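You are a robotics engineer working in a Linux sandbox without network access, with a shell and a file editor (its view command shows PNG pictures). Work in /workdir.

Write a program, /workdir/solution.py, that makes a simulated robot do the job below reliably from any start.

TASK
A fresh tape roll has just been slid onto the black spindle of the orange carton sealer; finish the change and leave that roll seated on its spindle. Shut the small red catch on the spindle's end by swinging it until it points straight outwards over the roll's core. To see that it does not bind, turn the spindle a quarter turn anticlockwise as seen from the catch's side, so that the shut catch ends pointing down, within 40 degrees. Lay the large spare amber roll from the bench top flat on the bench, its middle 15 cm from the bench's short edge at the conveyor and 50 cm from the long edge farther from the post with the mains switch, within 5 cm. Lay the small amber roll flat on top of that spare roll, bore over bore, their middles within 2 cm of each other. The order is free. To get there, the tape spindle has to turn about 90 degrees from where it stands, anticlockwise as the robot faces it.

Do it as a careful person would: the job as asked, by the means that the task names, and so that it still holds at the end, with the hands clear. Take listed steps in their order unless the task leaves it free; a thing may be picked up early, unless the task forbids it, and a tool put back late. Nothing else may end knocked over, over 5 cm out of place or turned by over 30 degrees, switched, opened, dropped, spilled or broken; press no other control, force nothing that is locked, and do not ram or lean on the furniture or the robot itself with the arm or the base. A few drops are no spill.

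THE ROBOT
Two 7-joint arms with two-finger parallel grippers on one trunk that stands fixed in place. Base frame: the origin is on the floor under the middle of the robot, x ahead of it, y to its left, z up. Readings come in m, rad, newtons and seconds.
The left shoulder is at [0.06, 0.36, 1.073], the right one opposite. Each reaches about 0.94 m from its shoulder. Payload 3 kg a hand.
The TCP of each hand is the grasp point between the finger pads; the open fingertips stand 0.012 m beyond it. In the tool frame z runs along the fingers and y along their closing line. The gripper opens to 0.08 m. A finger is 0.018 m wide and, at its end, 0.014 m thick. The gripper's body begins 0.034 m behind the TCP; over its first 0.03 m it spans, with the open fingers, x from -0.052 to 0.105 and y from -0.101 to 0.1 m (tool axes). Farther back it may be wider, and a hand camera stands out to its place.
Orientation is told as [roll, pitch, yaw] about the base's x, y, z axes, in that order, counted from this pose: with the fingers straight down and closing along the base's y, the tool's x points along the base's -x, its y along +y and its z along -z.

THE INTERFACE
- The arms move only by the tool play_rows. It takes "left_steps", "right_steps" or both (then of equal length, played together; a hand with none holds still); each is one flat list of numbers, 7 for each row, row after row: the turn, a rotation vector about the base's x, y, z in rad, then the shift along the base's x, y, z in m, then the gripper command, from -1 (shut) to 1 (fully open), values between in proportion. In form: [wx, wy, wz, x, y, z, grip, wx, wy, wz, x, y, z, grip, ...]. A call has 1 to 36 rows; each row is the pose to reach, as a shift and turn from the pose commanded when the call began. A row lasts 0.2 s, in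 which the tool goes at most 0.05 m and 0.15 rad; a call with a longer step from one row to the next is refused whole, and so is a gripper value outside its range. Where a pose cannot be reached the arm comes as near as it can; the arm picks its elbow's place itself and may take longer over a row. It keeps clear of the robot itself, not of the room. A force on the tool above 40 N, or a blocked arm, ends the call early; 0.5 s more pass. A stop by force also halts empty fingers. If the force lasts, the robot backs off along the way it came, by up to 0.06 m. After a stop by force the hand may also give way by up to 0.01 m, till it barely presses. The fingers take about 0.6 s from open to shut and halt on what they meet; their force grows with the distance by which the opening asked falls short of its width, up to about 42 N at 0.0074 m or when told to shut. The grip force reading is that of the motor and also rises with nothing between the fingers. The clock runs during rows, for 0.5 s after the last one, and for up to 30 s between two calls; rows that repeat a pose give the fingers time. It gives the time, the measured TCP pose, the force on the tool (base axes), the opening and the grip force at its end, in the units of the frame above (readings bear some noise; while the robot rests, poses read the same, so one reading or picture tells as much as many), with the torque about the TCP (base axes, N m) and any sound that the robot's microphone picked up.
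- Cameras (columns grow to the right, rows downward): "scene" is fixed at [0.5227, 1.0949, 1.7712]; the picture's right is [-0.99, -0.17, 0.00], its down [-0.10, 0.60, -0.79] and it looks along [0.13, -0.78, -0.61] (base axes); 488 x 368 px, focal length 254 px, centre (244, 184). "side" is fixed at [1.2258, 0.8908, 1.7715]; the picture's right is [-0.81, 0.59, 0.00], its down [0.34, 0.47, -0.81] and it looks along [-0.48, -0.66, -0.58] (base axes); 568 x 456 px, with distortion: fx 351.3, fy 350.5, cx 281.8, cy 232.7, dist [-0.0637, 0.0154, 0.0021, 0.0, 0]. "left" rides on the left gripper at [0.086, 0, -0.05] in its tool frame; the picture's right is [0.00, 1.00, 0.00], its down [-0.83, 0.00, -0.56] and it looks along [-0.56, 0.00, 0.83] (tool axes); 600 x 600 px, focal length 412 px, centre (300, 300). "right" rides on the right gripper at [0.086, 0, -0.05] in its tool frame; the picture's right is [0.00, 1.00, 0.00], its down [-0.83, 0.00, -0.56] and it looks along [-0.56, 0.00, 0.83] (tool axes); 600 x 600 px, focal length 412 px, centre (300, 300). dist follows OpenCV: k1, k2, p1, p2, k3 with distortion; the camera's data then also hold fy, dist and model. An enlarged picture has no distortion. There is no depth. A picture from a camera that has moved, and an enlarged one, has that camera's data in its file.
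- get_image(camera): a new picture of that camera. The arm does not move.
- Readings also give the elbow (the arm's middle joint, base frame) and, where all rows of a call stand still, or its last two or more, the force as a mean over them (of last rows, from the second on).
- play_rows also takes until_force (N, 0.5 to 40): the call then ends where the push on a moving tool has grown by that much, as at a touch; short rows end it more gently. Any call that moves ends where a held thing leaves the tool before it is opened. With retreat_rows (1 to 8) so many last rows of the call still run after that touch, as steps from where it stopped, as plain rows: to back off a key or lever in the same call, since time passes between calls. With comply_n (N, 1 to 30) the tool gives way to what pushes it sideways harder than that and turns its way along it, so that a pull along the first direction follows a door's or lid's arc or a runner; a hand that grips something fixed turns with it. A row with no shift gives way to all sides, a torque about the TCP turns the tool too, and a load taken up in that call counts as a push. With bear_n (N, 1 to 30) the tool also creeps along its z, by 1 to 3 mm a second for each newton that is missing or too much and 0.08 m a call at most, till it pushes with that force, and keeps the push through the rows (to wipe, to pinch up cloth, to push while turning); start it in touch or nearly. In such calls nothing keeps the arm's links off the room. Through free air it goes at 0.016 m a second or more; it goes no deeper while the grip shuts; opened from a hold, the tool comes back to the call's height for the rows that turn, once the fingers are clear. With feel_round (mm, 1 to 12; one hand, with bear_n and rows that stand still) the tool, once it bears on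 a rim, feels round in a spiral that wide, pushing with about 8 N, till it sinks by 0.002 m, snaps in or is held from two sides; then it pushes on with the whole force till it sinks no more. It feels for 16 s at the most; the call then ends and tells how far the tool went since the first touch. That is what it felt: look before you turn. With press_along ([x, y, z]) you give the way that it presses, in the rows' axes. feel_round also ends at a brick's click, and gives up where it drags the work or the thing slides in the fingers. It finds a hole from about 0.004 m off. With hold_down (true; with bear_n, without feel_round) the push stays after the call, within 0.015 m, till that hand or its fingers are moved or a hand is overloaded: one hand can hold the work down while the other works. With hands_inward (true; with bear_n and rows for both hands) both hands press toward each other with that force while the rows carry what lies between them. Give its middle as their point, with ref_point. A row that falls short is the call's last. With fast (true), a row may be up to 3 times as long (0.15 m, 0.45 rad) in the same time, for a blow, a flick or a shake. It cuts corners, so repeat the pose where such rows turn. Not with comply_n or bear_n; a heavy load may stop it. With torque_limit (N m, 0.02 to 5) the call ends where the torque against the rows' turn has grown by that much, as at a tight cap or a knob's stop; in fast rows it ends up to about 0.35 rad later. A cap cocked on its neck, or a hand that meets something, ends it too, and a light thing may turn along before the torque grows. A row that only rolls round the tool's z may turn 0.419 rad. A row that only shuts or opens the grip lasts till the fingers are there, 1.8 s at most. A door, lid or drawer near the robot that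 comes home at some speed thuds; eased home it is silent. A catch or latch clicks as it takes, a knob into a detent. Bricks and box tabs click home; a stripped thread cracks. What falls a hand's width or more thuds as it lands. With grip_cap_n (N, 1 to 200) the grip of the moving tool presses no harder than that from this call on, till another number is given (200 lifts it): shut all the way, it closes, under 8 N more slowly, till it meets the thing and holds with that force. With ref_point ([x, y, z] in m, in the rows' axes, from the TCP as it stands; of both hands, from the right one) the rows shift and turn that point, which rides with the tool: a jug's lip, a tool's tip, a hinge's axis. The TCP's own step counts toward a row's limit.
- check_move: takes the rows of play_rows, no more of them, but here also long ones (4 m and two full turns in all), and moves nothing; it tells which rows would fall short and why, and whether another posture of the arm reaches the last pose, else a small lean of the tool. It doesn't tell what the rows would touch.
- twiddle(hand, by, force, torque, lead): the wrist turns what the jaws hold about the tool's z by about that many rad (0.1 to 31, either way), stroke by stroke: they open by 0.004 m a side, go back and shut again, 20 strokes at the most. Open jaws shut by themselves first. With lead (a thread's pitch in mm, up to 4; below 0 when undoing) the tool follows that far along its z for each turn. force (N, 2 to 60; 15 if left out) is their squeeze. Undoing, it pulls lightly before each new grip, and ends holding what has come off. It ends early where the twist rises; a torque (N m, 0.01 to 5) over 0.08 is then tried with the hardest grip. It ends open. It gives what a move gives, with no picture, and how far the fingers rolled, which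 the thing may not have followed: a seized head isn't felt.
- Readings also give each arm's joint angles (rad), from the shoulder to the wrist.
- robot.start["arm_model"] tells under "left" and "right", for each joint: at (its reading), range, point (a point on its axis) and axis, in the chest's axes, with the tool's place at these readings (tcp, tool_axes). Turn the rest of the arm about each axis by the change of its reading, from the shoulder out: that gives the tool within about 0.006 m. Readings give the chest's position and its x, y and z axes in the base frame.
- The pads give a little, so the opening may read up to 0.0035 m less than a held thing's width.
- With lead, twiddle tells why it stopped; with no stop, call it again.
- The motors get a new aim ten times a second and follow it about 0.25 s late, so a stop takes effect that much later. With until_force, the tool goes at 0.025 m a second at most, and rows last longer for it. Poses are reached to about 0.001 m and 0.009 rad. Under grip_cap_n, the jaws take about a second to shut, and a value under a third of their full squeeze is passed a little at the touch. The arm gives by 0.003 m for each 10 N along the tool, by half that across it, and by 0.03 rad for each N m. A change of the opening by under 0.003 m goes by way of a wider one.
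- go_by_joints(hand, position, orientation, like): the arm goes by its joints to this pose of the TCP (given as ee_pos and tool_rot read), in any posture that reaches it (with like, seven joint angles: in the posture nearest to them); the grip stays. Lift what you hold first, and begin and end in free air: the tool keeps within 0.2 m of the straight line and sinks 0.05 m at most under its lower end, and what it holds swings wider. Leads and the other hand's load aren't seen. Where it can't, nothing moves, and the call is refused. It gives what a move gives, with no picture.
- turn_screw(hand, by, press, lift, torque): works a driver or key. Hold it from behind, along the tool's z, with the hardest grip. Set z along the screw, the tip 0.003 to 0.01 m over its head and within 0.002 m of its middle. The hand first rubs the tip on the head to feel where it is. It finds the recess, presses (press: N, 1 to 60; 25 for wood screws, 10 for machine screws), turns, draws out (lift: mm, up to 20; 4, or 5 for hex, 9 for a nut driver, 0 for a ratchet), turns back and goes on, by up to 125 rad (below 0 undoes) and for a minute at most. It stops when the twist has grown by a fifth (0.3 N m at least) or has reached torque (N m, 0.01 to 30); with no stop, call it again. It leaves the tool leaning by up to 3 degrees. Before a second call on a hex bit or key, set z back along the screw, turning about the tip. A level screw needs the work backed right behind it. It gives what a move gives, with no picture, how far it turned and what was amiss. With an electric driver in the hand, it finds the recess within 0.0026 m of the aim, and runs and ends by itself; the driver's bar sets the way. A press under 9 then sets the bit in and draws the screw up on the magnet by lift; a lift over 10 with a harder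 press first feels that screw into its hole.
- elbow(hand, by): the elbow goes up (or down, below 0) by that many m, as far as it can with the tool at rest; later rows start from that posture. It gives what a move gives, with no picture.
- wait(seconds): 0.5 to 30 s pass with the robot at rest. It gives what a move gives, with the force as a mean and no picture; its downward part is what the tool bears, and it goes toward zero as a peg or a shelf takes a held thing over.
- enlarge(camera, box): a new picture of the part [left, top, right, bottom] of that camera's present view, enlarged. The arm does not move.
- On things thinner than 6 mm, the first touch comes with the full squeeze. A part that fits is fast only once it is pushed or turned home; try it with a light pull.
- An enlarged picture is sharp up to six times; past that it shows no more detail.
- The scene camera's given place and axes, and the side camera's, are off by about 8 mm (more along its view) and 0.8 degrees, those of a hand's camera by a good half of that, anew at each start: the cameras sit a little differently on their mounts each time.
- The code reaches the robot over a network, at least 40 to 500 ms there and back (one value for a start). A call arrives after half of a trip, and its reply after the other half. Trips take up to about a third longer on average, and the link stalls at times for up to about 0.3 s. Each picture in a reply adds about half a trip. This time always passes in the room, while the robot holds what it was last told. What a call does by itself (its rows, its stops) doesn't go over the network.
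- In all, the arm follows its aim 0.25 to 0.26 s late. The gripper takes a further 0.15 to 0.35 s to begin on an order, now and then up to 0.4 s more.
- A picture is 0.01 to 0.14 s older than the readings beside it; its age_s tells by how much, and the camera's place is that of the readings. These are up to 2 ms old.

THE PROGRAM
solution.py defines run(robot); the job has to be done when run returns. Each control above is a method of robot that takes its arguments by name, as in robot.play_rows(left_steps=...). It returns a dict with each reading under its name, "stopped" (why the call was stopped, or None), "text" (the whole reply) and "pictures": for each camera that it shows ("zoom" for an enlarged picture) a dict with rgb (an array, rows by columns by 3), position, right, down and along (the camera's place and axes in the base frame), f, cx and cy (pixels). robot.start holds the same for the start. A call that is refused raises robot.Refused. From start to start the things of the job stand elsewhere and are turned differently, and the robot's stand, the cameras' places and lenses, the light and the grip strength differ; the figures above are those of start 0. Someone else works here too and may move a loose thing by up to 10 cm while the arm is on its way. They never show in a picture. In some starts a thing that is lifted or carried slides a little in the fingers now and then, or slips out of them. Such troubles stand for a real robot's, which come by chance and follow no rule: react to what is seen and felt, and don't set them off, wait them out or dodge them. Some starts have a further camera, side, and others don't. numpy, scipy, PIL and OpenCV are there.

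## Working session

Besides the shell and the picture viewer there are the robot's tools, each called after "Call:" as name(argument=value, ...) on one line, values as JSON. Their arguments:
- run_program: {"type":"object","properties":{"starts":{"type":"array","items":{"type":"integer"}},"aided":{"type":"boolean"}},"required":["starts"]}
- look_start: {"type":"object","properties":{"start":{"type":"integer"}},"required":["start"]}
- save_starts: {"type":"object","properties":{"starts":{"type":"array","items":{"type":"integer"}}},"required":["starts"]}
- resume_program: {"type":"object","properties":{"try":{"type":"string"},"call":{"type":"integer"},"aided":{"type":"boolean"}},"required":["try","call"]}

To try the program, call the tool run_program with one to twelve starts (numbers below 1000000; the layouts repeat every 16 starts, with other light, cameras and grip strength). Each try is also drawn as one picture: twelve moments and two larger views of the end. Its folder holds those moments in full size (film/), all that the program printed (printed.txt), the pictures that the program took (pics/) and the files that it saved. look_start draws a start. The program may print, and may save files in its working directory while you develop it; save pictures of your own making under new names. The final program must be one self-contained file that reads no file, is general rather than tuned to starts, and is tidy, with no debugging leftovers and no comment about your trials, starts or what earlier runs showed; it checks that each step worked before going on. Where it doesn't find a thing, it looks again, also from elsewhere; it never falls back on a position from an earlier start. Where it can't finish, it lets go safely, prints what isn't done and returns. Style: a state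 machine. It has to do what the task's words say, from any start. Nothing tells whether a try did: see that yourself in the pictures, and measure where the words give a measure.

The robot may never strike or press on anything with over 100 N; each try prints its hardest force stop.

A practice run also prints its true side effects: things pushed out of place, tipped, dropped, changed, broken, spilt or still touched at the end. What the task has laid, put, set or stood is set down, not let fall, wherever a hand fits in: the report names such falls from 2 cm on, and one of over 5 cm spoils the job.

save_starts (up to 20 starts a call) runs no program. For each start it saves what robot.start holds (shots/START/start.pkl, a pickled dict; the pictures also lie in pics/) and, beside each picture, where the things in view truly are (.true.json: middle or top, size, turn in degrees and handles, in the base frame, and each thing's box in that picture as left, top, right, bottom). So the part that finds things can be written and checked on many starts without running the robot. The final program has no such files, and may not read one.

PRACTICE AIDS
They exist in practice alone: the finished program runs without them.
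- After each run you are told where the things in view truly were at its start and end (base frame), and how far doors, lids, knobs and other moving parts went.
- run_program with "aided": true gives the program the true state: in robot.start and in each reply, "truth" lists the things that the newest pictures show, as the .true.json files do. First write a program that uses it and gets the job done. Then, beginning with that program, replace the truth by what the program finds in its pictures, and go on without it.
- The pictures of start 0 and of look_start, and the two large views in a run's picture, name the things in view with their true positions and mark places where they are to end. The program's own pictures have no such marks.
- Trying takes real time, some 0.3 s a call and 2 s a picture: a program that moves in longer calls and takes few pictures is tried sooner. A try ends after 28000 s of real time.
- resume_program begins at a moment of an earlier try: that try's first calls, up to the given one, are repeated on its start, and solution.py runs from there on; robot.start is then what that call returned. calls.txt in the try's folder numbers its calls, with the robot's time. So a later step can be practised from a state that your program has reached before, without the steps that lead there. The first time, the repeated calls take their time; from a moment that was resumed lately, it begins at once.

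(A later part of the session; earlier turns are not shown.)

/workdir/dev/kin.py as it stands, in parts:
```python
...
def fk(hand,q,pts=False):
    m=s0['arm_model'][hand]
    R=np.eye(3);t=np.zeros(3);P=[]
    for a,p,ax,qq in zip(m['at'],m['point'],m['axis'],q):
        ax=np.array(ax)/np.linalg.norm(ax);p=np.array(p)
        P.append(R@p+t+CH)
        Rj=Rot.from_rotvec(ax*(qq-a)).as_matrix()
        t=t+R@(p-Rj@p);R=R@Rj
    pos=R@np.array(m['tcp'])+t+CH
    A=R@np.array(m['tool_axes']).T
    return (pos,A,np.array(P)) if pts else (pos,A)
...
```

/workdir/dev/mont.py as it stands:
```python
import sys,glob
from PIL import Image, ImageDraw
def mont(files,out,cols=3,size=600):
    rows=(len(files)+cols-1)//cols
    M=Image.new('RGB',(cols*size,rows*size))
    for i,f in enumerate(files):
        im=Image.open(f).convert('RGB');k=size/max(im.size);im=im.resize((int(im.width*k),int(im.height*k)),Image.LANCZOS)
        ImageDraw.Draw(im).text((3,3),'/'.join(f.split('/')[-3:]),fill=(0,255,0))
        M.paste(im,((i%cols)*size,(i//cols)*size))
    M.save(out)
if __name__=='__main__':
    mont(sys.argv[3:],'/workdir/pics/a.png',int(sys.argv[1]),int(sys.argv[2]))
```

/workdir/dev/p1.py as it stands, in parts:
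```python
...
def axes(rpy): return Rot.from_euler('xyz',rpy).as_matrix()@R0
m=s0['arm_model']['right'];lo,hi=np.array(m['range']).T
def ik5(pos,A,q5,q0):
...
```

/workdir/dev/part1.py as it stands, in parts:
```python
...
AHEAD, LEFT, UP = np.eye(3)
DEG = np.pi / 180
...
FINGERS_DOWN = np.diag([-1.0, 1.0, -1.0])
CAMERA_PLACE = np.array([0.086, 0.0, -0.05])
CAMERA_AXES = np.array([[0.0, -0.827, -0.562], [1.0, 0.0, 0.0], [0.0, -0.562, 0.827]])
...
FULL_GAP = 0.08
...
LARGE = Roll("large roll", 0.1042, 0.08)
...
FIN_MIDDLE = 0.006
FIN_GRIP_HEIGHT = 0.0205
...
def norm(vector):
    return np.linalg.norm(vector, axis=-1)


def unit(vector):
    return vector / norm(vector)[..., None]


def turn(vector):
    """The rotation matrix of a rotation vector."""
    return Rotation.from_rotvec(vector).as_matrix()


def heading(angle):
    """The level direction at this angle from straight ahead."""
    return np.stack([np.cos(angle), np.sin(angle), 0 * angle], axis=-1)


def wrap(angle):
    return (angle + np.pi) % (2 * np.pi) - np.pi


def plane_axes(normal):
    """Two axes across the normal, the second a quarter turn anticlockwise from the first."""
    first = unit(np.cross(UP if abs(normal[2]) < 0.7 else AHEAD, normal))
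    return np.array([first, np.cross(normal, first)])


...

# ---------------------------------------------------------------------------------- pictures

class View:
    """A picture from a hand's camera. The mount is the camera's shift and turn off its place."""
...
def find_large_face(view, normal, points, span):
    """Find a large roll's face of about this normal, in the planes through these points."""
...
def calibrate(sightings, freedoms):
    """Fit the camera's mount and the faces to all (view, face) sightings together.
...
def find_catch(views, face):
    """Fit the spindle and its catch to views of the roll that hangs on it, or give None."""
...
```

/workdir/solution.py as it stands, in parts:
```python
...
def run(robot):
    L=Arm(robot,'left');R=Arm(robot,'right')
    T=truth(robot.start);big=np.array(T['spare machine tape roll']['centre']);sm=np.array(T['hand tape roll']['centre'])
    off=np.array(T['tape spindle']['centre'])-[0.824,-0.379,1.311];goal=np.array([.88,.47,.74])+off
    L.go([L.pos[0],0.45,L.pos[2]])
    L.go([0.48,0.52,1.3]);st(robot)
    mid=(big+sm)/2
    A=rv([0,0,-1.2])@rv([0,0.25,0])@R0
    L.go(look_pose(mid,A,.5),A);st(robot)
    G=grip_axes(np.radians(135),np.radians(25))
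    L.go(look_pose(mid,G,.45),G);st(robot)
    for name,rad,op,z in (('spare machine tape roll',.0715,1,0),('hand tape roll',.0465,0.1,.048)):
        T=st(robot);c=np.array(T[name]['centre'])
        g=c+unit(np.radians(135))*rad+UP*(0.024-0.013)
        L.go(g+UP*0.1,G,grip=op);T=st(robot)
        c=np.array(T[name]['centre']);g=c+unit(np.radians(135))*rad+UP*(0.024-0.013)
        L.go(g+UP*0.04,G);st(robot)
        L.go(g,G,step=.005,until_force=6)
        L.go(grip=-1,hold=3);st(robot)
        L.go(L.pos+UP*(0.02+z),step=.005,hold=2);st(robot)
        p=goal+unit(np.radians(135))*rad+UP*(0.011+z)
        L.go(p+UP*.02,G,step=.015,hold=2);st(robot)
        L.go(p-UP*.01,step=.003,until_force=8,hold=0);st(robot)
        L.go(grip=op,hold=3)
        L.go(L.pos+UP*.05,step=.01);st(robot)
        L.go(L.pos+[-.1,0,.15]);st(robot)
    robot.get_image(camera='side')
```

```bash
cd /workdir/dev; cat > part2.py <<'EOF'


# -------------------------------------------------------------------------------------- arms

class Setback(Exception):
    """A step did not work out."""


def aim(target, axes, distance):
    """Where the TCP stands when the camera looks straight at the target from this distance."""
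    return target - axes @ (CAMERA_PLACE + distance * CAMERA_AXES[:, 2])


class Arm:
    """An arm with its gripper and its camera."""

    ROW_SHIFT = 0.025
    ROW_TURN = 0.1
    GUARDED_ROW_SHIFT = 0.005
    ROWS_PER_CALL = 28

    def __init__(self, robot, side):
        self.robot, self.side = robot, side
        model = robot.start["arm_model"][side]
        self.shoulder = np.add(robot.start["chest position"], model["point"][0])
        self.wrist_range = model["range"][6]
        self.wrist_sense = np.sign(np.dot(model["axis"][6], model["tool_axes"][2]))
        self.mount = np.zeros(6)
        self._read(robot.start)
        self.opening = min(self.gap, FULL_GAP)

    def _read(self, reply):
        self.position = np.array(reply[f"{self.side}_ee_pos"])
        angles = reply[f"{self.side}_tool_rot"]
        self.axes = Rotation.from_euler("xyz", angles).as_matrix() @ FINGERS_DOWN
        self.force = np.array(reply[f"{self.side}_ft_force"])
        self.gap = reply[f"{self.side}_finger_gap"]
        self.wrist = reply[f"{self.side}_joint angles"][6]
        return not reply["stopped"]

    def _play(self, poses, **options):
        steps = []
        for position, axes in poses:
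            steps += [*Rotation.from_matrix(axes @ self.axes.T).as_rotvec(),
                      *(position - self.position), 2 * self.opening / FULL_GAP - 1]
        steps = {f"{self.side}_steps": [float(value) for value in steps]}
        return self._read(self.robot.play_rows(**steps, **options))

    def follow(self, path, length, angle, guard=None):
        """Follow path(share) -> (position, axes); False if a push of guard newtons ends it."""
        options = {"until_force": guard} if guard else {}
        shift = self.GUARDED_ROW_SHIFT if guard else self.ROW_SHIFT
        rows = int(max(length / shift, abs(angle) / self.ROW_TURN)) + 1
        shares = np.arange(1, rows + 1) / rows
        for part in np.array_split(shares, (rows - 1) // self.ROWS_PER_CALL + 1):
            poses = [path(share) for share in part]
            if not self._play(poses + poses[-1:], **options):
                return False
            position, axes = poses[-1]
            if (norm(position - self.position) > 0.012
                    or Rotation.from_matrix(axes @ self.axes.T).magnitude() > 0.045):
                raise Setback(f"the {self.side} arm does not reach its aim")
        return True

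    def move(self, position, axes=None, guard=None):
        """Go straight to a pose, rolling the way that the wrist's range allows."""
        start, start_axes = self.position, self.axes
        axes = start_axes if axes is None else axes
        change = Rotation.from_matrix(start_axes.T @ axes).as_quat()
        roll = wrap(2 * np.arctan2(change[2], change[3]))
        roll = min((roll, roll - np.copysign(2 * np.pi, roll)), key=lambda option: abs(
            self.wrist + self.wrist_sense * option - np.mean(self.wrist_range)))
        lean = Rotation.from_matrix(axes @ (start_axes @ turn(roll * UP)).T).as_rotvec()

        def path(share):
            return (start + share * (position - start),
                    turn(share * lean) @ start_axes @ turn(share * roll * UP))

        return self.follow(path, norm(position - start), abs(roll) + norm(lean), guard)

    def go(self, position, axes=None, guard=None):
        """Move along a way that ought to be free."""
        if not self.move(position, axes, guard):
            raise Setback(f"the {self.side} hand was stopped on its way")

    def swing(self, centre, rotation, guard):
        """Turn the hand about a point; False if a push of guard newtons ends it."""
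        arm, axes = self.position - centre, self.axes

        def path(share):
            return centre + turn(share * rotation) @ arm, turn(share * rotation) @ axes

        return self.follow(path, norm(np.cross(rotation, arm)), norm(rotation), guard)

    def change_posture(self, position, axes, joints):
        orientation = Rotation.from_matrix(axes @ FINGERS_DOWN).as_euler("xyz")
        if not self._read(self.robot.go_by_joints(
                hand=self.side, position=[float(value) for value in position],
                orientation=[float(value) for value in orientation], like=joints)):
            raise Setback(f"the {self.side} arm was stopped on its way")

    def set_fingers(self, opening, **options):
        self.opening = opening
        self._play([(self.position, self.axes)] * 4, **options)

    def look(self):
        picture = self.robot.get_image(camera=self.side)["pictures"][self.side]
        return View(picture, self.gap, self.mount)


class StateMachine:
    """Each state is a method that gives the next state, or None when the job is done.

    A setback leads to the state recover; too many of them, or too many steps, end the job.
    """

    MOST_SETBACKS = 10
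    MOST_STEPS = 120

    def __init__(self, arm):
        self.arm = arm

    def run(self):
        """True if the job was done."""
        state, setbacks = self.begin, 0
        for _ in range(self.MOST_STEPS):
            try:
                state = state()
            except (Setback, self.arm.robot.Refused) as setback:
                print(f"{state.__name__}: {setback}")
                state, setbacks = self.recover, setbacks + 1
            if state is None:
                return True
            if setbacks > self.MOST_SETBACKS:
                break
        try:
            self.let_go()
        except (Setback, self.arm.robot.Refused) as setback:
            print(f"let_go: {setback}")
        return False


# ------------------------------------------------------------------------ the job at the sealer

class SpindleJob(StateMachine):
    """Shut the catch, then turn the spindle until the catch points down."""

    FACING_AHEAD = np.array([[0.0, 0.0, 1.0], [0.0, 1.0, 0.0], [-1.0, 0.0, 0.0]])
    LOOKOUT = np.array([0.5, -0.02, 0.24])
    POSTURE = [1.05, -0.85, -0.94, 2.31, -2.5, 0.42, 1.86]
    MIDDLE_ROLL = 150 * DEG
    OPENING = 0.022

    def __init__(self, arm):
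        super().__init__(arm)
        self.face = self.spindle = None
        self.at_catch = False

    def hand_axes(self, roll, lean=0.0):
        """Pointing at the spindle, rolled anticlockwise from having the camera underneath."""
        inward = -self.face.normal
        across = unit(np.cross(UP, inward))
        facing = np.column_stack([np.cross(across, inward), across, inward])
        return facing @ turn(-roll * UP) @ turn(lean * LEFT)

    def look_at_roll(self, roll, lean, distance):
        axes = self.hand_axes(roll, lean)
        self.arm.go(aim(self.face.centre, axes, distance), axes)
        view = self.arm.look()
        return view, find_large_face(view, self.face.normal, [self.face.centre], 0.04)

    def begin(self):
        """Point the hand at the sealer."""
        self.arm.change_posture(self.arm.shoulder + self.LOOKOUT,
                                self.FACING_AHEAD @ turn(0.02 * LEFT), self.POSTURE)
        return self.find_roll

    def find_roll(self):
        for shift in ((0, 0, 0), (-0.04, -0.1, 0.05), (-0.04, 0.1, 0.05), (-0.04, 0, 0.15)):
            self.arm.go(self.arm.shoulder + self.LOOKOUT + shift, self.FACING_AHEAD)
            planes = self.arm.position + np.outer(np.arange(0.1, 0.5, 0.03), AHEAD)
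            self.face = find_large_face(self.arm.look(), -AHEAD, planes, 0.25)
            if self.face:
                return self.measure_roll
        raise Setback("no roll is in sight on the sealer")

    def measure_roll(self):
        """See the roll from all sides, which gives its place and the camera's mount."""
        sightings = [self.look_at_roll(roll * DEG, lean * DEG, distance)
                     for roll, lean, distance in ((10, 30, 0.27), (90, 0, 0.3), (130, 30, 0.22),
                                                  (200, 0, 0.25), (260, 28, 0.28))]
        sightings = [(view, face) for view, face in sightings if face]
        if len(sightings) < 4:
            self.face = None
            raise Setback("the roll on the spindle is not seen well")
        self.arm.mount, faces, quality = calibrate(sightings, 5)
        if quality < 0.5:
            self.face = None
            raise Setback("the views of the roll on the spindle disagree")
        self.face = faces[LARGE]
        return self.inspect

    def inspect(self):
        """See whether the roll is seated and how the catch stands, and choose what to do."""
        views = []
        for roll in (230 * DEG, 140 * DEG):
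            view, face = self.look_at_roll(roll, 8 * DEG, 0.2)
            if not face or norm(face.centre - self.face.centre) > 0.008:
                self.face = None
                raise Setback("the roll is not where it was on the spindle")
            views.append(view)
        self.spindle = find_catch(views, self.face)
        if not self.spindle:
            self.face = None
            raise Setback("the catch is not seen well")
        if self.spindle.opening > 6 * DEG:
            return self.shut_catch
        if abs(self.spindle.turn_left) > 10 * DEG:
            return self.turn_spindle
        return None

    def shut_catch(self):
        self.work_catch(self.spindle.pivot, self.spindle.opening + 2 * DEG)
        return self.inspect

    def turn_spindle(self):
        self.work_catch(self.spindle.end, self.spindle.turn_left)
        return self.inspect

    def work_catch(self, centre, angle):
        """Take the catch by its fin, turn it anticlockwise about a point and let it go."""
        arm, normal = self.arm, self.spindle.normal
        pointing = self.spindle.angle - self.spindle.opening
        off_middle = wrap(2 * (pointing + (angle + np.pi) / 2 - self.MIDDLE_ROLL)) / 2
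        axes = self.hand_axes(self.MIDDLE_ROLL + off_middle - angle / 2)
        hold = self.spindle.pivot + [FIN_MIDDLE, 0, FIN_GRIP_HEIGHT] @ self.spindle.catch_axes
        arm.opening = self.OPENING
        arm.go(hold + 0.05 * normal, axes)
        self.at_catch = True
        if not arm.move(hold, axes, guard=5):
            if (arm.position - hold) @ normal > 0.007:
                self.face = None
                raise Setback("the fingers met something before they reached the catch")
            arm.go(arm.position + 0.002 * normal)
        arm.set_fingers(0.0, grip_cap_n=25)
        if not 0.0015 < arm.gap < 0.01:
            self.face = None
            raise Setback("the fingers missed the catch")
        arm.swing(centre, angle * normal, guard=18)
        self.let_go()

    def let_go(self):
        if self.at_catch:
            self.arm.set_fingers(self.OPENING)
            self.arm.go(self.arm.position - 0.06 * self.arm.axes[:, 2])
            self.at_catch = False
        self.arm.opening = FULL_GAP

    def recover(self):
        self.let_go()
        if self.arm.axes[:, 2] @ AHEAD < 0.7:
            return self.begin
        return self.inspect if self.face else self.find_roll
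EOF
cat > tail_collect.py <<'EOF'


def grip_axes(out, tilt):
    t = heading(out - np.pi / 2); z = -np.cos(tilt) * UP + np.sin(tilt) * t; x = np.cos(tilt) * t + np.sin(tilt) * UP
    return np.array([x, np.cross(z, x), z]).T

def run(robot):
    np.set_printoptions(precision=4, suppress=True, linewidth=200)
    T = {t['name']: t for t in robot.start['truth']}
    off = np.array(T['tape spindle']['centre']) - [0.824, -0.379, 1.311]
    L, R = Arm(robot, 'left'), Arm(robot, 'right')
    R.go(np.array([R.position[0], -0.38, R.position[2]]))
    L.go(np.array([L.position[0], 0.45, L.position[2]]))
    job = SpindleJob(R)
    insp = job.inspect
    def inspect():
        nxt = insp()
        print('face err', (job.face.centre - off - [0.799, -0.379, 1.309]) * 1000, job.face.normal, 'angle', job.spindle.angle / DEG, 'open', job.spindle.opening / DEG, R.mount)
        return nxt
    job.inspect = inspect
    play = R._play
    def _play(poses, **o):
        ok = play(poses, **o)
        print('  ', ok, R.position, R.force, R.gap, R.wrist, o)
        return ok
    R._play = _play
    print(job.run())
    big = np.array(T['spare machine tape roll']['centre']); sm = np.array(T['hand tape roll']['centre'])
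    L.go(np.array([0.48, 0.52, 1.3])); L.look()
    mid = (big + sm) / 2
    A = grip_axes(230 * DEG, 35 * DEG); L.go(aim(mid, A, .5), A); L.look()
    A = grip_axes(180 * DEG, 0 * DEG); L.go(aim(mid, A, .42), A); L.look()
    A = grip_axes(135 * DEG, 25 * DEG); L.go(aim(mid, A, .45), A); L.look()
EOF
cat part1.py part2.py tail_collect.py > ../solution.py; cd ..; python3 -c "
import solution as s, numpy as np
from scipy.spatial.transform import Rotation as R
print(R.from_euler('xyz',[0,-np.pi/2,0]).as_matrix()@s.FINGERS_DOWN)
A=s.SpindleJob.FACING_AHEAD
print(A@s.CAMERA_AXES[:,2], A@s.turn(0.5*s.LEFT)@s.CAMERA_AXES[:,2])
print(s.plane_axes(-s.AHEAD))
"
```

```text
[[-2.22044605e-16  0.00000000e+00  1.00000000e+00]
 [ 0.00000000e+00  1.00000000e+00  0.00000000e+00]
 [-1.00000000e+00  0.00000000e+00 -2.22044605e-16]]
[0.827 0.    0.562] [0.99519793 0.         0.09671648]
[[ 0. -1.  0.]
 [-0.  0.  1.]]
```

Call:
run_program(starts=[0,6], aided=true)

```text
start 0: the program ran to its end; ended at 116 s after 47 calls; force stops 1, the hardest at 40 N; side effects: none; picture: runs/007_start0/film.png
truly, at the start (base frame, m): tape roll catch middle [0.775, -0.358, 1.318], turned to 100.0 degrees (shut 0.0, open 120.0); tape spindle middle [0.824, -0.379, 1.311], turned to 0.0 degrees (shut 0.0, open 360.0); spare machine tape roll middle [0.635, 0.425, 0.74], turned -23.0 degrees; hand tape roll middle [0.666, 0.633, 0.74], turned -2.0 degrees; mains isolator middle [0.267, 0.07, 1.125], turned to 45.0 degrees (shut -45.0, open 45.0)
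truly, at the end (base frame, m): tape roll catch middle [0.775, -0.38, 1.281], turned to 0.1 degrees (shut 0.0, open 120.0); tape spindle middle [0.824, -0.379, 1.311], turned to 91.8 degrees (shut 0.0, open 360.0); spare machine tape roll middle [0.635, 0.425, 0.74], turned -23.0 degrees; hand tape roll middle [0.666, 0.633, 0.74], turned -2.0 degrees; large tape roll middle [0.823, -0.379, 1.309], turned 90.0 degrees; pressure wheel middle [0.676, -0.416, 0.946], turned to 0.0 degrees (shut 0.0, open 360.0)
truly, parts that move: tape roll catch turns from 0 (shut) to 120 (open) degrees: 100 at the start, -0 to 100.4 on the way, 0.1 at the end; tape spindle turns from 0 (shut) to 360 (open) degrees: 0 at the start, 0 to 91.8 on the way, 91.8 at the end; mains isolator turns from -45 (shut) to 45 (open) degrees: 45 at the start, 45 to 45 on the way, 45 at the end; pressure wheel turns from 0 (shut) to 360 (open) degrees: 0 at the start, 0 to 0 on the way, 0 at the end; pressure wheel turns from 0 (shut) to 360 (open) degrees: 0 at the start, 0 to 0 on the way, 0 at the end; pressure wheel turns from 0 (shut) to 360 (open) degrees: 0 at the start, 0 to 0 on the way, 0 at the end; sprung roller arm slides from 0 (shut) to 20 (open) mm: -0 at the start, -0 to -0 on the way, -0 at the end; tape applying roller turns from 0 (shut) to 360 (open) degrees: 0 at the start, 0 to 0 on the way, 0 at the end
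   True [ 0.5594 -0.3802  1.3129] [-0.7  0.  -0.3] 0.0799 1.763 {}
   True [ 0.6134 -0.3777  1.3426] [ 0.4  1.5 -0.4] 0.0799 0.646 {}
   True [ 0.5998 -0.4662  1.3152] [0.5 0.5 0.5] 0.0799 0.29 {}
   True [ 0.664  -0.3572  1.2922] [ 0.6 -0.4 -0.1] 0.0799 0.134 {}
   True [ 0.6403 -0.3644  1.3643] [-0.8 -0.1 -1.5] 0.0799 -1.119 {}
   True [ 0.6041 -0.4049  1.3114] [-0.3 -0.7  0.1] 0.0799 -2.688 {}
   True [ 0.6822 -0.3719  1.315 ] [ 0.3  0.8 -0.3] 0.0799 -2.595 {}
   True [ 0.681  -0.3855  1.3159] [0.3 0.1 0.1] 0.0799 -1.07 {}
face err [ 0.8041 -0.3896 -0.3688] [-1.      0.0001 -0.0011] angle 179.73196656739196 open 99.91597525352861 [ 0.004  -0.0066 -0.0005 -0.0055  0.0003 -0.0086]
   True [ 0.7155 -0.3583  1.317 ] [-1.   0.1  0.3] 0.0218 -1.511 {}
   True [ 0.7651 -0.3591  1.3169] [-0.6  0.5  0.5] 0.0218 -1.539 {'until_force': 5}
   False [ 0.765  -0.3582  1.3167] [-0.6  0.3  0. ] 0.0057 -1.538 {'grip_cap_n': 25}
   True [ 0.7653 -0.3509  1.3099] [-1.3  2.5  0.7] 0.0057 -2.48 {'until_force': 18}
   True [ 0.7652 -0.3513  1.3104] [0.7 0.2 0. ] 0.0217 -2.482 {}
   True [ 0.7053 -0.3519  1.3113] [ 0.3 -0.2 -0.5] 0.0217 -2.449 {}
   True [ 0.6816 -0.3717  1.3139] [ 0.5 -0.1  0.2] 0.08 -2.119 {}
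   True [ 0.6822 -0.3851  1.3166] [-0.5  0.2  0.1] 0.08 -1.052 {}
face err [ 0.8041 -0.3896 -0.3688] [-1.      0.0001 -0.0011] angle 181.90087234223657 open -1.6074553035918249 [ 0.004  -0.0066 -0.0005 -0.0055  0.0003 -0.0086]
   True [ 0.7147 -0.3513  1.3092] [ 0.9  0.5 -1.3] 0.0223 -0.384 {}
   True [ 0.7653 -0.3519  1.3094] [0.1 0.6 0.6] 0.0223 -0.415 {'until_force': 5}
   True [ 0.7651 -0.352   1.3089] [0.1 0.7 0.3] 0.0056 -0.417 {'grip_cap_n': 25}
   True [ 0.7654 -0.3798  1.2836] [ 1.2  0.5 -0.2] 0.0056 -1.299 {'until_force': 18}
   True [ 0.7654 -0.3798  1.2836] [0.3 0.5 0.4] 0.0216 -1.316 {}
   True [ 0.704  -0.3797  1.2842] [ 0.   0.  -0.6] 0.0216 -1.265 {}
   True [ 0.6833 -0.3723  1.3148] [-0.3 -0.9 -0.3] 0.08 -2.004 {}
   True [ 0.6817 -0.3855  1.3157] [-0.9  0.3 -0.7] 0.08 -1.059 {}
face err [ 0.8041 -0.3896 -0.3688] [-1.      0.0001 -0.0011] angle 272.280916119474 open 0.5138343876515434 [ 0.004  -0.0066 -0.0005 -0.0055  0.0003 -0.0086]
True

start 6: the program crashed; ended at 94 s after 42 calls; force stops 1, the hardest at 40 N; side effects: none; picture: runs/007_start6/film.png
truly, at the start (base frame, m): tape roll catch middle [0.825, -0.409, 1.318], turned to 100.0 degrees (shut 0.0, open 120.0); tape spindle middle [0.874, -0.429, 1.311], turned to 0.0 degrees (shut 0.0, open 360.0); spare machine tape roll middle [0.694, 0.502, 0.74], turned -50.0 degrees; hand tape roll middle [0.708, 0.752, 0.74], turned -177.0 degrees; mains isolator middle [0.317, 0.02, 1.125], turned to 45.0 degrees (shut -45.0, open 45.0)
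truly, at the end (base frame, m): tape roll catch middle [0.825, -0.429, 1.281], turned to -0.0 degrees (shut 0.0, open 120.0); tape spindle middle [0.874, -0.429, 1.311], turned to 89.3 degrees (shut 0.0, open 360.0); spare machine tape roll middle [0.694, 0.502, 0.74], turned -50.0 degrees; hand tape roll middle [0.708, 0.752, 0.74], turned -177.0 degrees; large tape roll middle [0.872, -0.43, 1.309], turned 90.0 degrees; pressure wheel middle [0.726, -0.466, 0.946], turned to 0.0 degrees (shut 0.0, open 360.0)
truly, parts that move: tape roll catch turns from 0 (shut) to 120 (open) degrees: 100 at the start, -0 to 100 on the way, -0 at the end; tape spindle turns from 0 (shut) to 360 (open) degrees: 0 at the start, 0 to 89.3 on the way, 89.3 at the end; mains isolator turns from -45 (shut) to 45 (open) degrees: 45 at the start, 45 to 45 on the way, 45 at the end; pressure wheel turns from 0 (shut) to 360 (open) degrees: 0 at the start, 0 to 0 on the way, 0 at the end; sprung roller arm slides from 0 (shut) to 20 (open) mm: -0 at the start, -0 to -0 on the way, -0 at the end; tape applying roller turns from 0 (shut) to 360 (open) degrees: 0 at the start, 0 to 0 on the way, 0 at the end; pressure wheel turns from 0 (shut) to 360 (open) degrees: 0 at the start, 0 to 0 on the way, 0 at the end; pressure wheel turns from 0 (shut) to 360 (open) degrees: 0 at the start, 0 to 0 on the way, 0 at the end
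open 99.57066974630843 [ 0.006   0.004   0.0051 -0.0045  0.0162 -0.0092]
   True [ 0.7642 -0.4076  1.317 ] [ 0.5  0.1 -0.3] 0.0215 -1.578 {}
   True [ 0.8147 -0.4066  1.3152] [-0.1 -0.6  0.3] 0.0215 -1.641 {'until_force': 5}
   False [ 0.8148 -0.4083  1.3151] [0.3 0.3 0. ] 0.0058 -1.639 {'grip_cap_n': 25}
   True [ 0.8146 -0.4029  1.3101] [-0.5 -2.5  0.5] 0.0057 -2.557 {'until_force': 18}
   True [ 0.8147 -0.402   1.3114] [-0.2 -0.3 -0.3] 0.0218 -2.559 {}
   True [ 0.7543 -0.4016  1.3113] [0.5 0.7 0.2] 0.0218 -2.564 {}
   True [ 0.7306 -0.4217  1.3158] [-0.3  0.2  1.2] 0.0801 -2.346 {}
   True [ 0.7317 -0.436   1.3144] [ 0.1 -0.7  0. ] 0.0801 -1.143 {}
face err [-0.2425  0.3423 -0.5072] [-1.     -0.0025 -0.0018] angle 183.12573246506946 open 0.6721950027183672 [ 0.006   0.004   0.0051 -0.0045  0.0162 -0.0092]
   True [ 0.7645 -0.4001  1.3091] [-0.4 -0.5 -0.7] 0.022 -0.489 {}
   True [ 0.8134 -0.401   1.3093] [ 0.7 -0.1  0.4] 0.022 -0.548 {'until_force': 5}
   True [ 0.8134 -0.401   1.3094] [ 0.3  0.4 -0.2] 0.0058 -0.546 {'grip_cap_n': 25}
   True [ 0.8135 -0.4289  1.2823] [-0.5 -0.2  1.2] 0.0058 -1.393 {'until_force': 18}
   True [ 0.8135 -0.4289  1.2823] [ 0.6 -1.  -0.9] 0.0217 -1.391 {}
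   True [ 0.7534 -0.4283  1.2819] [ 0.6 -0.6  0.5] 0.0217 -1.306 {}
   True [ 0.7307 -0.4213  1.3155] [0.3 1.  0.1] 0.08 -2.281 {}
   True [ 0.7315 -0.4353  1.3151] [ 1.1 -1.4 -0.1] 0.08 -1.129 {}
face err [-0.2425  0.3423 -0.5072] [-1.     -0.0025 -0.0018] angle 269.9196240513038 open -0.25612751841481096 [ 0.006   0.004   0.0051 -0.0045  0.0162 -0.0092]
True
Traceback (most recent call last):
  File "solution.py", line 637, in run
    A = grip_axes(230 * DEG, 35 * DEG); L.go(aim(mid, A, .5), A); L.look()
                                        ~~~~^^^^^^^^^^^^^^^^^^^^
  File "solution.py", line 426, in go
    if not self.move(position, axes, guard):
           ~~~~~~~~~^^^^^^^^^^^^^^^^^^^^^^^
  File "solution.py", line 422, in move
    return self.follow(path, norm(position - start), abs(roll) + norm(lean), guard)
           ~~~~~~~~~~~^^^^^^^^^^^^^^^^^^^^^^^^^^^^^^^^^^^^^^^^^^^^^^^^^^^^^^^^^^^^^
  File "solution.py", line 405, in follow
    raise Setback(f"the {self.side} arm does not reach its aim")
<run_path>.Setback: the left arm does not reach its aim
```

```bash
cd /workdir; sed -n 15,32p runs/007_start0/calls.txt; ls runs/007_start0/pics | grep png | tr '\n' ' '; python3 dev/mont.py 4 450 $(ls runs/007_start0/pics/0[0-9][0-9]_right.png | sed -n 2,13p)
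```

```text
15 37.5 s get_image
16 40.9 s play_rows
17 41.3 s get_image
18 46.3 s play_rows
19 46.6 s get_image
20 49.5 s play_rows
21 52.7 s play_rows
22 54.5 s play_rows
23 59.2 s play_rows
24 61.1 s play_rows
25 63.0 s play_rows
26 65.9 s play_rows
27 66.2 s get_image
28 71.3 s play_rows
29 71.7 s get_image
30 75.8 s play_rows
31 79.1 s play_rows
32 81.6 s play_rows
000_left.png 000_right.png 000_scene.png 000_side.png 007_right.png 009_right.png 013_right.png 015_right.png 018_right.png 020_right.png 023_right.png 026_right.png 037_right.png 040_right.png 051_right.png 054_right.png 056_left.png 059_left.png 061_left.png 064_left.png 
```

View /workdir/pics/a.png

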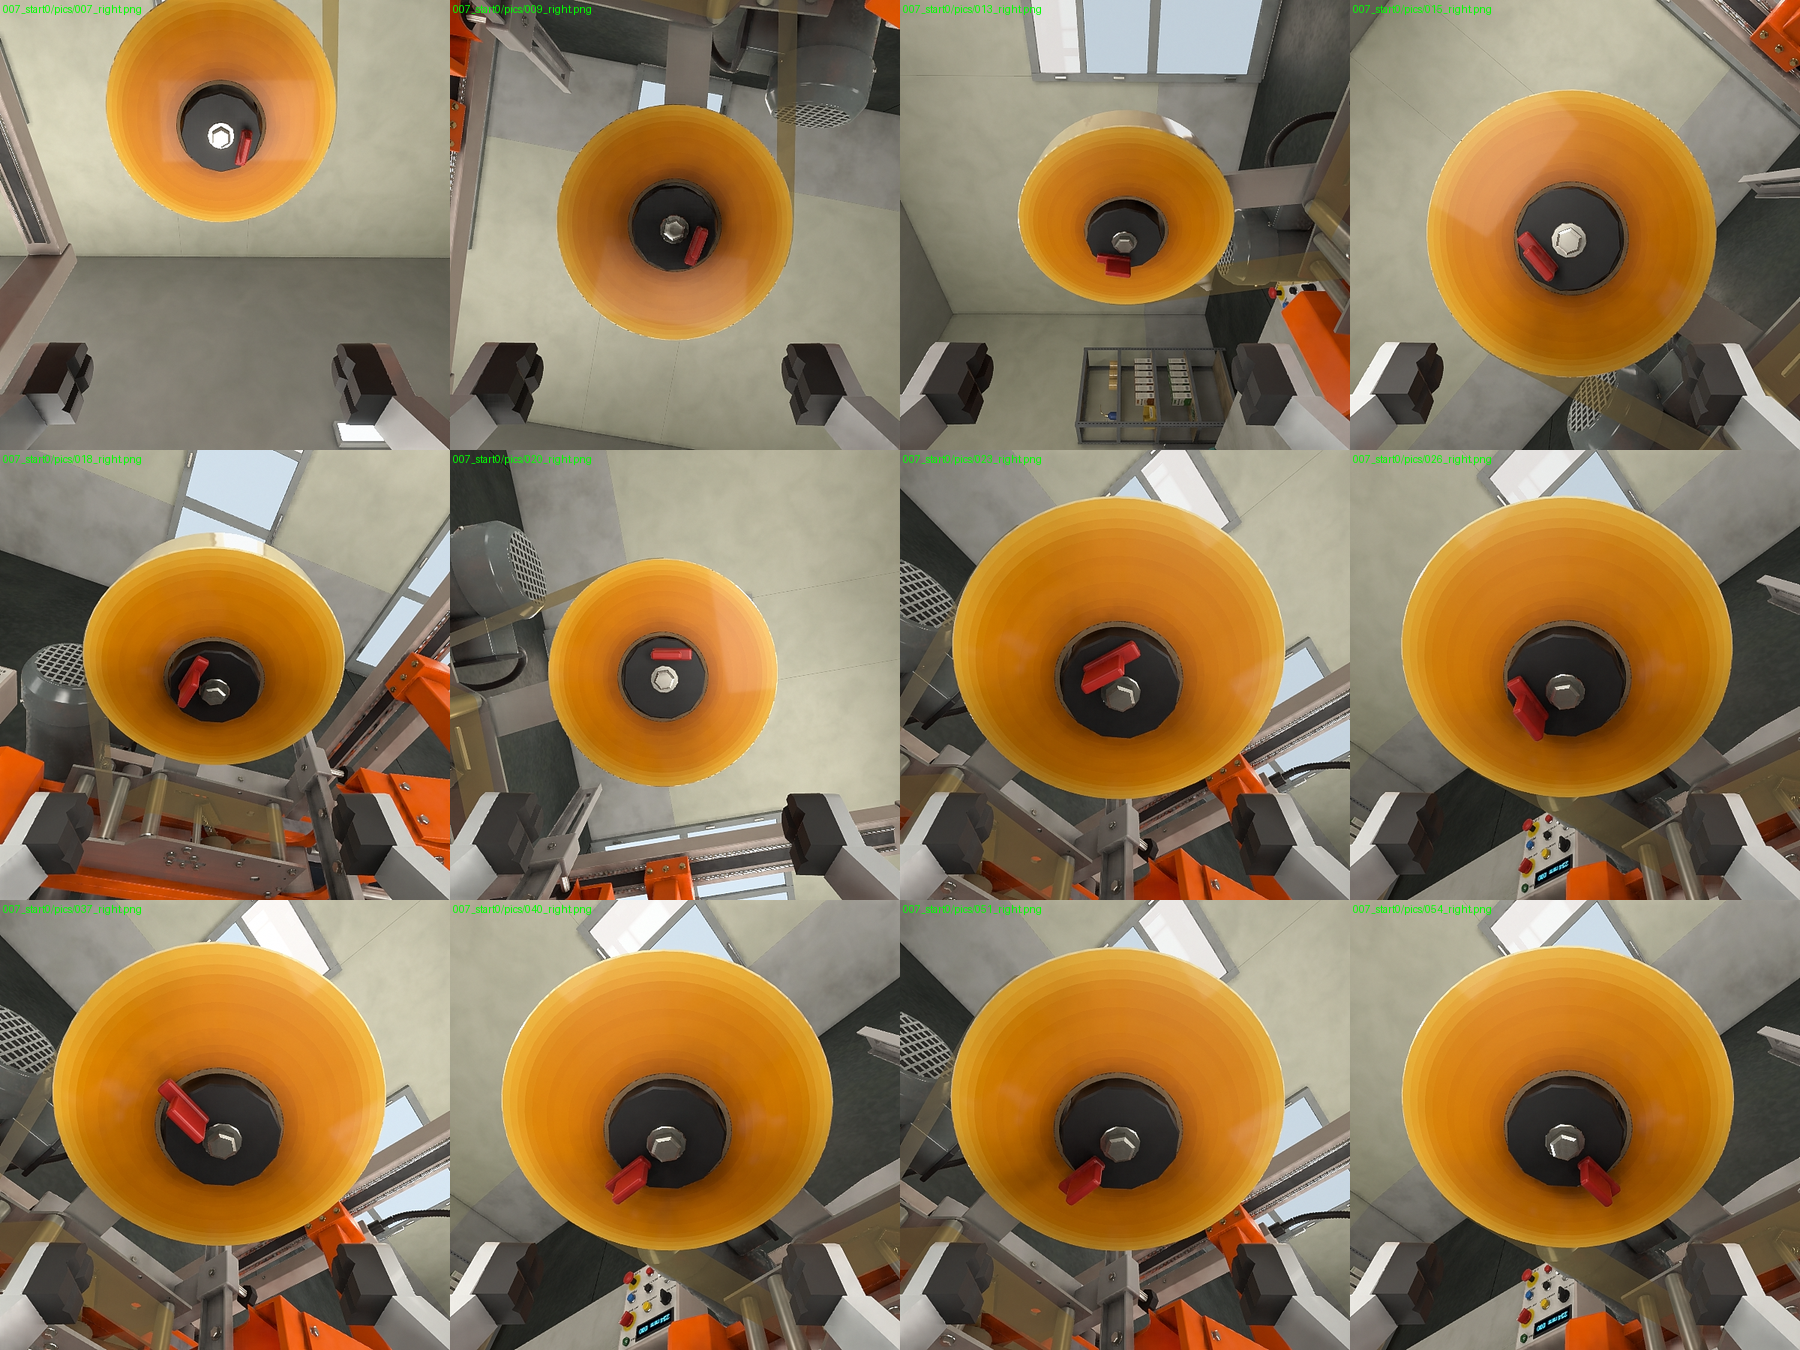

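```bash
cd /workdir; cat > solution.py <<'EOF'
import numpy as np
def run(robot):
    def rows(gaps, **o):
        r=robot.play_rows(right_steps=[v for g in gaps for v in [0,0,0,0,0,0,g/0.04-1]],**o)
        print(gaps,o,r['time_s'],r['right_ee_pos'],r['right_ft_force'],r['right_moment'],r['right_finger_gap'],r['right_finger_force'],r['stopped'])
    print(list(robot.start))
    rows([0.011]*2); rows([0]*4,grip_cap_n=6); rows([0]*3,grip_cap_n=25); rows([.022]*3)
    robot.play_rows(right_steps=[0,0,0,0,-0.002,0,.022/.04-1]*2)
    rows([0.011]*2); rows([0]*4,grip_cap_n=6); rows([0]*3,grip_cap_n=25); rows([.022]*3)
    robot.play_rows(right_steps=[0,0,0,0,-0.002,0,.022/.04-1]*2)
    rows([0.016,0.012,0.0085,0.005,0.0015,0.0015],grip_cap_n=200); rows([.022]*3)
    robot.play_rows(right_steps=[0,0,0,0,-0.002,0,.022/.04-1]*2)
    rows([0]*4,grip_cap_n=25); rows([.022]*3)
EOF
```

```text
(no output)
```

Call:
resume_program(try="007_start0", call=21)

```text
start 0: the program ran to its end; ended at 86 s after 15 calls; force stops 0; side effects: none; picture: runs/008_start0/film.png
truly, at the start (base frame, m): tape roll catch middle [0.775, -0.358, 1.318], turned to 100.0 degrees (shut 0.0, open 120.0); tape spindle middle [0.824, -0.379, 1.311], turned to 0.0 degrees (shut 0.0, open 360.0); spare machine tape roll middle [0.635, 0.425, 0.74], turned -23.0 degrees; hand tape roll middle [0.666, 0.633, 0.74], turned -2.0 degrees; mains isolator middle [0.267, 0.07, 1.125], turned to 45.0 degrees (shut -45.0, open 45.0)
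truly, at the end (base frame, m): tape roll catch middle [0.775, -0.359, 1.318], turned to 102.2 degrees (shut 0.0, open 120.0); tape spindle middle [0.824, -0.379, 1.311], turned to 1.9 degrees (shut 0.0, open 360.0); spare machine tape roll middle [0.635, 0.425, 0.74], turned -23.0 degrees; hand tape roll middle [0.666, 0.633, 0.74], turned -2.0 degrees; large tape roll middle [0.823, -0.378, 1.309], turned 90.0 degrees; pressure wheel middle [0.676, -0.416, 0.946], turned to 0.0 degrees (shut 0.0, open 360.0); pressure wheel middle [0.961, -0.416, 0.946], turned to 0.0 degrees (shut 0.0, open 360.0)
truly, parts that move: tape roll catch turns from 0 (shut) to 120 (open) degrees: 100 at the start, 100 to 102.2 on the way, 102.2 at the end; tape spindle turns from 0 (shut) to 360 (open) degrees: 0 at the start, 0 to 1.9 on the way, 1.9 at the end; mains isolator turns from -45 (shut) to 45 (open) degrees: 45 at the start, 45 to 45 on the way, 45 at the end; pressure wheel turns from 0 (shut) to 360 (open) degrees: 0 at the start, 0 to 0 on the way, 0 at the end; pressure wheel turns from 0 (shut) to 360 (open) degrees: 0 at the start, 0 to 0 on the way, 0 at the end; pressure wheel turns from 0 (shut) to 360 (open) degrees: 0 at the start, 0 to 0 on the way, 0 at the end; pressure wheel turns from 0 (shut) to 360 (open) degrees: 0 at the start, 0 to 0 on the way, 0 at the end
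['stopped', 'text', 'time_s', 'left_ee_pos', 'left_tool_rot', 'left_ft_force', 'left_moment', 'left_finger_gap', 'left_finger_force', 'left_joint angles', 'left_elbow', 'right_ee_pos', 'right_tool_rot', 'right_ft_force', 'right_moment', 'right_finger_gap', 'right_finger_force', 'right_joint angles', 'right_elbow', "right joints allow a turn about the tool's z of", 'chest position', 'chest axes', 'pictures', 'arm_model']
[0.011, 0.011] {} 52.6 [0.7657, -0.359, 1.3163] [-0.5, 1.0, -0.3] [-0.02, 0.03, 0.03] 0.0107 0.0 None
[0, 0, 0, 0] {'grip_cap_n': 6} 55.4 [0.7658, -0.3582, 1.3162] [0.0, 2.4, 0.1] [0.0, -0.04, -0.01] 0.0062 4.6 None
[0, 0, 0] {'grip_cap_n': 25} 56.9 [0.7658, -0.3582, 1.3162] [-0.5, 2.0, -0.2] [-0.02, 0.24, 0.02] 0.0061 25.3 None
[0.022, 0.022, 0.022] {} 58.8 [0.7658, -0.3591, 1.3161] [-1.0, -0.2, 0.1] [0.0, 0.02, 0.0] 0.0217 0.2 None
[0.011, 0.011] {} 61.7 [0.7653, -0.3608, 1.3162] [0.7, 1.5, -0.1] [-0.01, -0.01, -0.01] 0.0114 0.8 None
[0, 0, 0, 0] {'grip_cap_n': 6} 64.0 [0.7655, -0.3582, 1.3167] [3.2, 5.1, 1.5] [-0.02, 0.01, -0.03] 0.0059 5.7 None
[0, 0, 0] {'grip_cap_n': 25} 65.5 [0.7655, -0.3583, 1.3166] [2.8, 6.7, 2.6] [0.05, -0.27, -0.09] 0.0058 24.6 None
[0.022, 0.022, 0.022] {} 67.6 [0.7656, -0.3581, 1.3166] [-0.1, 0.2, 0.0] [-0.03, 0.0, 0.0] 0.0218 0.0 None
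[0.016, 0.012, 0.0085, 0.005, 0.0015, 0.0015] {'grip_cap_n': 200} 77.1 [0.765, -0.3582, 1.317] [2.9, 7.5, 0.1] [0.08, 0.04, 0.02] 0.006 7.1 None
[0.022, 0.022, 0.022] {} 79.2 [0.7651, -0.3581, 1.317] [-1.0, 1.1, 0.9] [0.0, 0.0, 0.01] 0.0221 0.3 None
[0, 0, 0, 0] {'grip_cap_n': 25} 83.2 [0.7652, -0.3585, 1.3169] [2.4, 9.4, 2.0] [0.1, -0.22, -0.24] 0.006 25.1 None
[0.022, 0.022, 0.022] {} 85.5 [0.7653, -0.3588, 1.3169] [0.6, 0.7, 0.2] [-0.02, 0.0, -0.03] 0.0218 0.1 None
```

```bash
cd /workdir; python3 dev/mont.py 3 600 runs/007_start0/pics/0{56,59,61,64}_left.png $(ls runs/007_start6/pics/*_left.png | tail -1) runs/007_start6/film/$(ls runs/007_start6/film | tail -1); ls runs/007_start6/film
```

```text
00_0s.png
01_6s.png
02_20s.png
03_29s.png
04_37s.png
05_45s.png
06_59s.png
07_68s.png
08_73s.png
09_79s.png
10_94s.png
11_94s.png
```

View /workdir/pics/a.png

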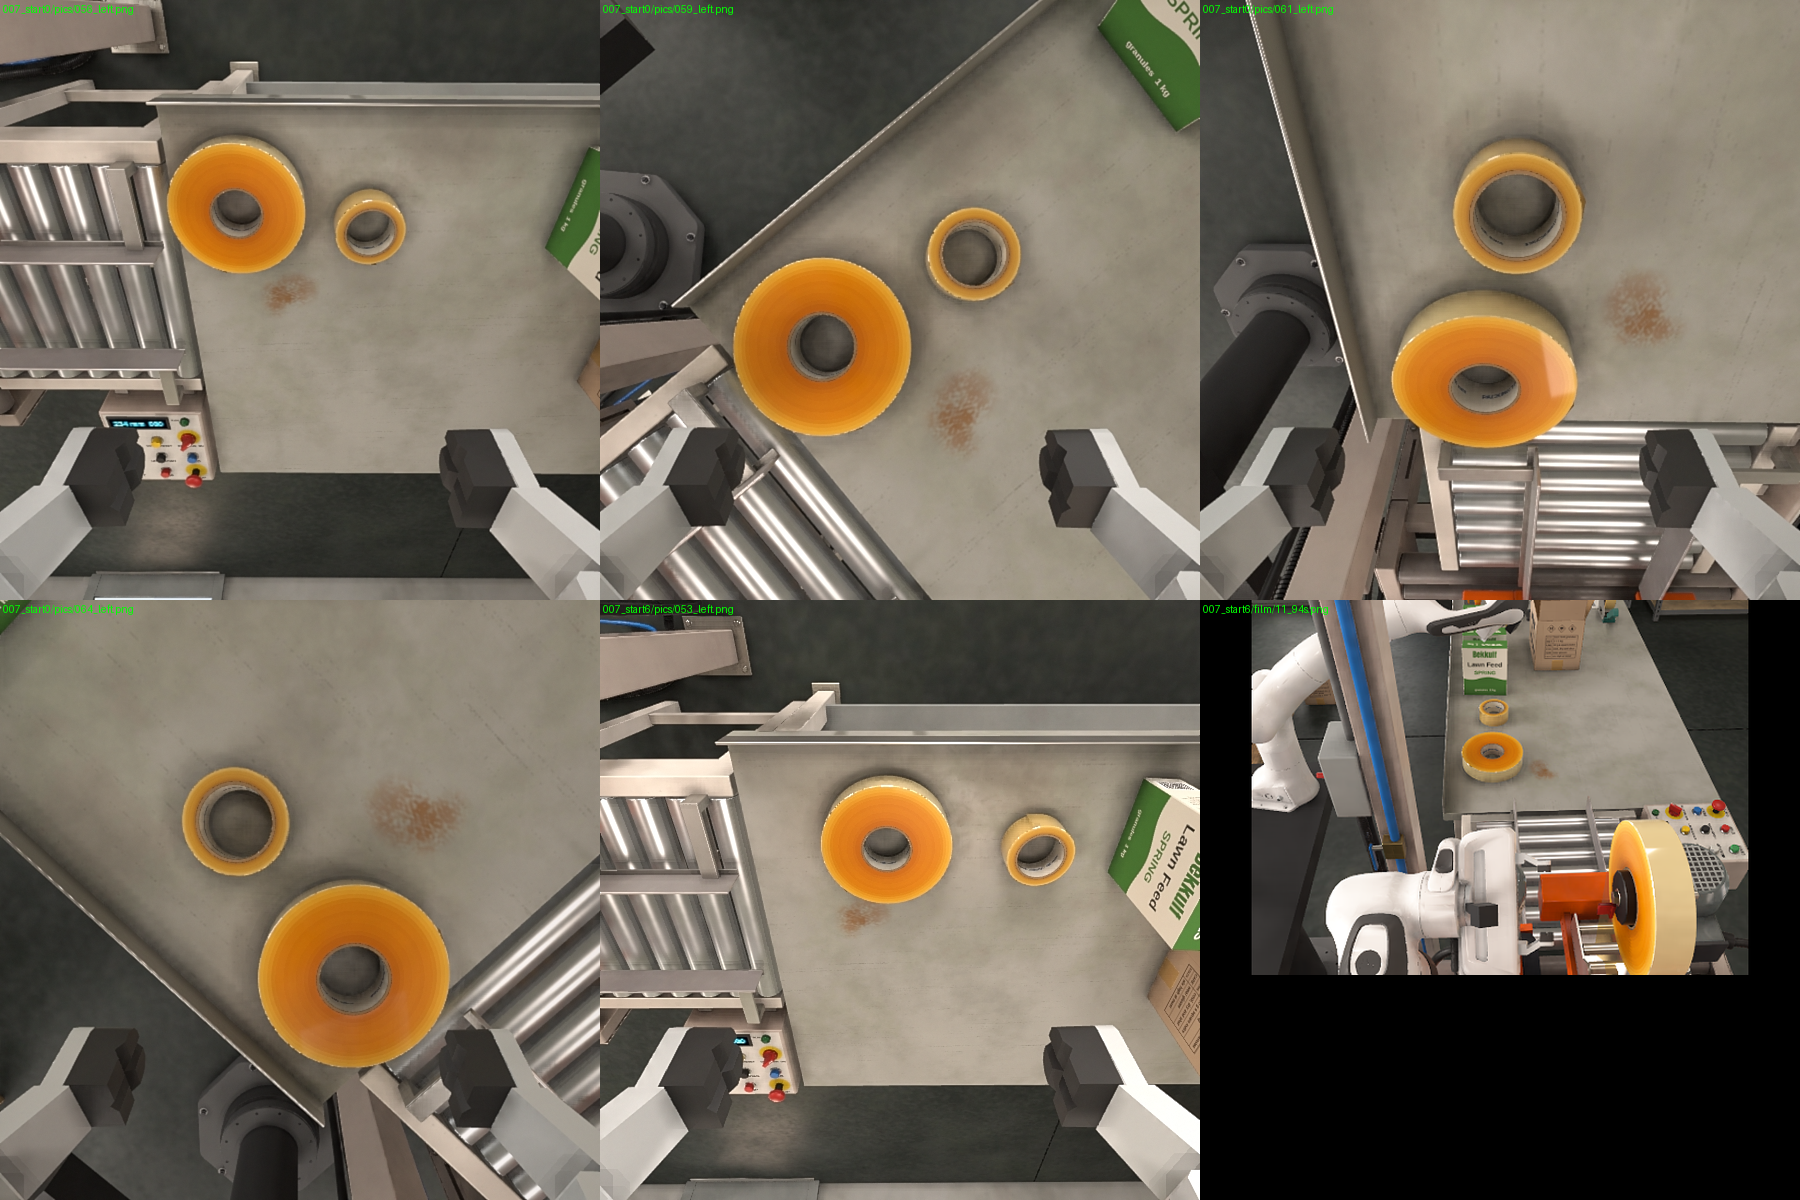

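```bash
cd /workdir/dev; cat > tail_collect.py <<'EOF'


def grip_axes(out, tilt):
    t = heading(out - np.pi / 2); z = -np.cos(tilt) * UP + np.sin(tilt) * t; x = np.cos(tilt) * t + np.sin(tilt) * UP
    return np.array([x, np.cross(z, x), z]).T

def run(robot):
    np.set_printoptions(precision=4, suppress=True, linewidth=200)
    T = {t['name']: t for t in robot.start['truth']}
    L, R = Arm(robot, 'left'), Arm(robot, 'right')
    R.go(np.array([R.position[0], -0.38, R.position[2]]))
    L.go(np.array([L.position[0], 0.45, L.position[2]]))
    L.go(np.array([0.48, 0.5, 1.3]), FINGERS_DOWN @ turn(-0.1 * LEFT))
    r = robot.get_image(camera='left'); T.update({t['name']: t for t in r['truth']})
    big = np.array(T['spare machine tape roll']['centre'])
    for a, t, d, o in ((300, 0, .36, [0, .05, 0]), (200, 0, .36, [0, .05, 0]), (135, 25, .38, [0, .08, 0]), (115, 10, .27, [0, 0, 0])):
        A = grip_axes(a * DEG, t * DEG); L.go(aim(big + o, A, d), A); L.look()
EOF
cat part1.py part2.py tail_collect.py > ../solution.py
```

```text
(no output)
```

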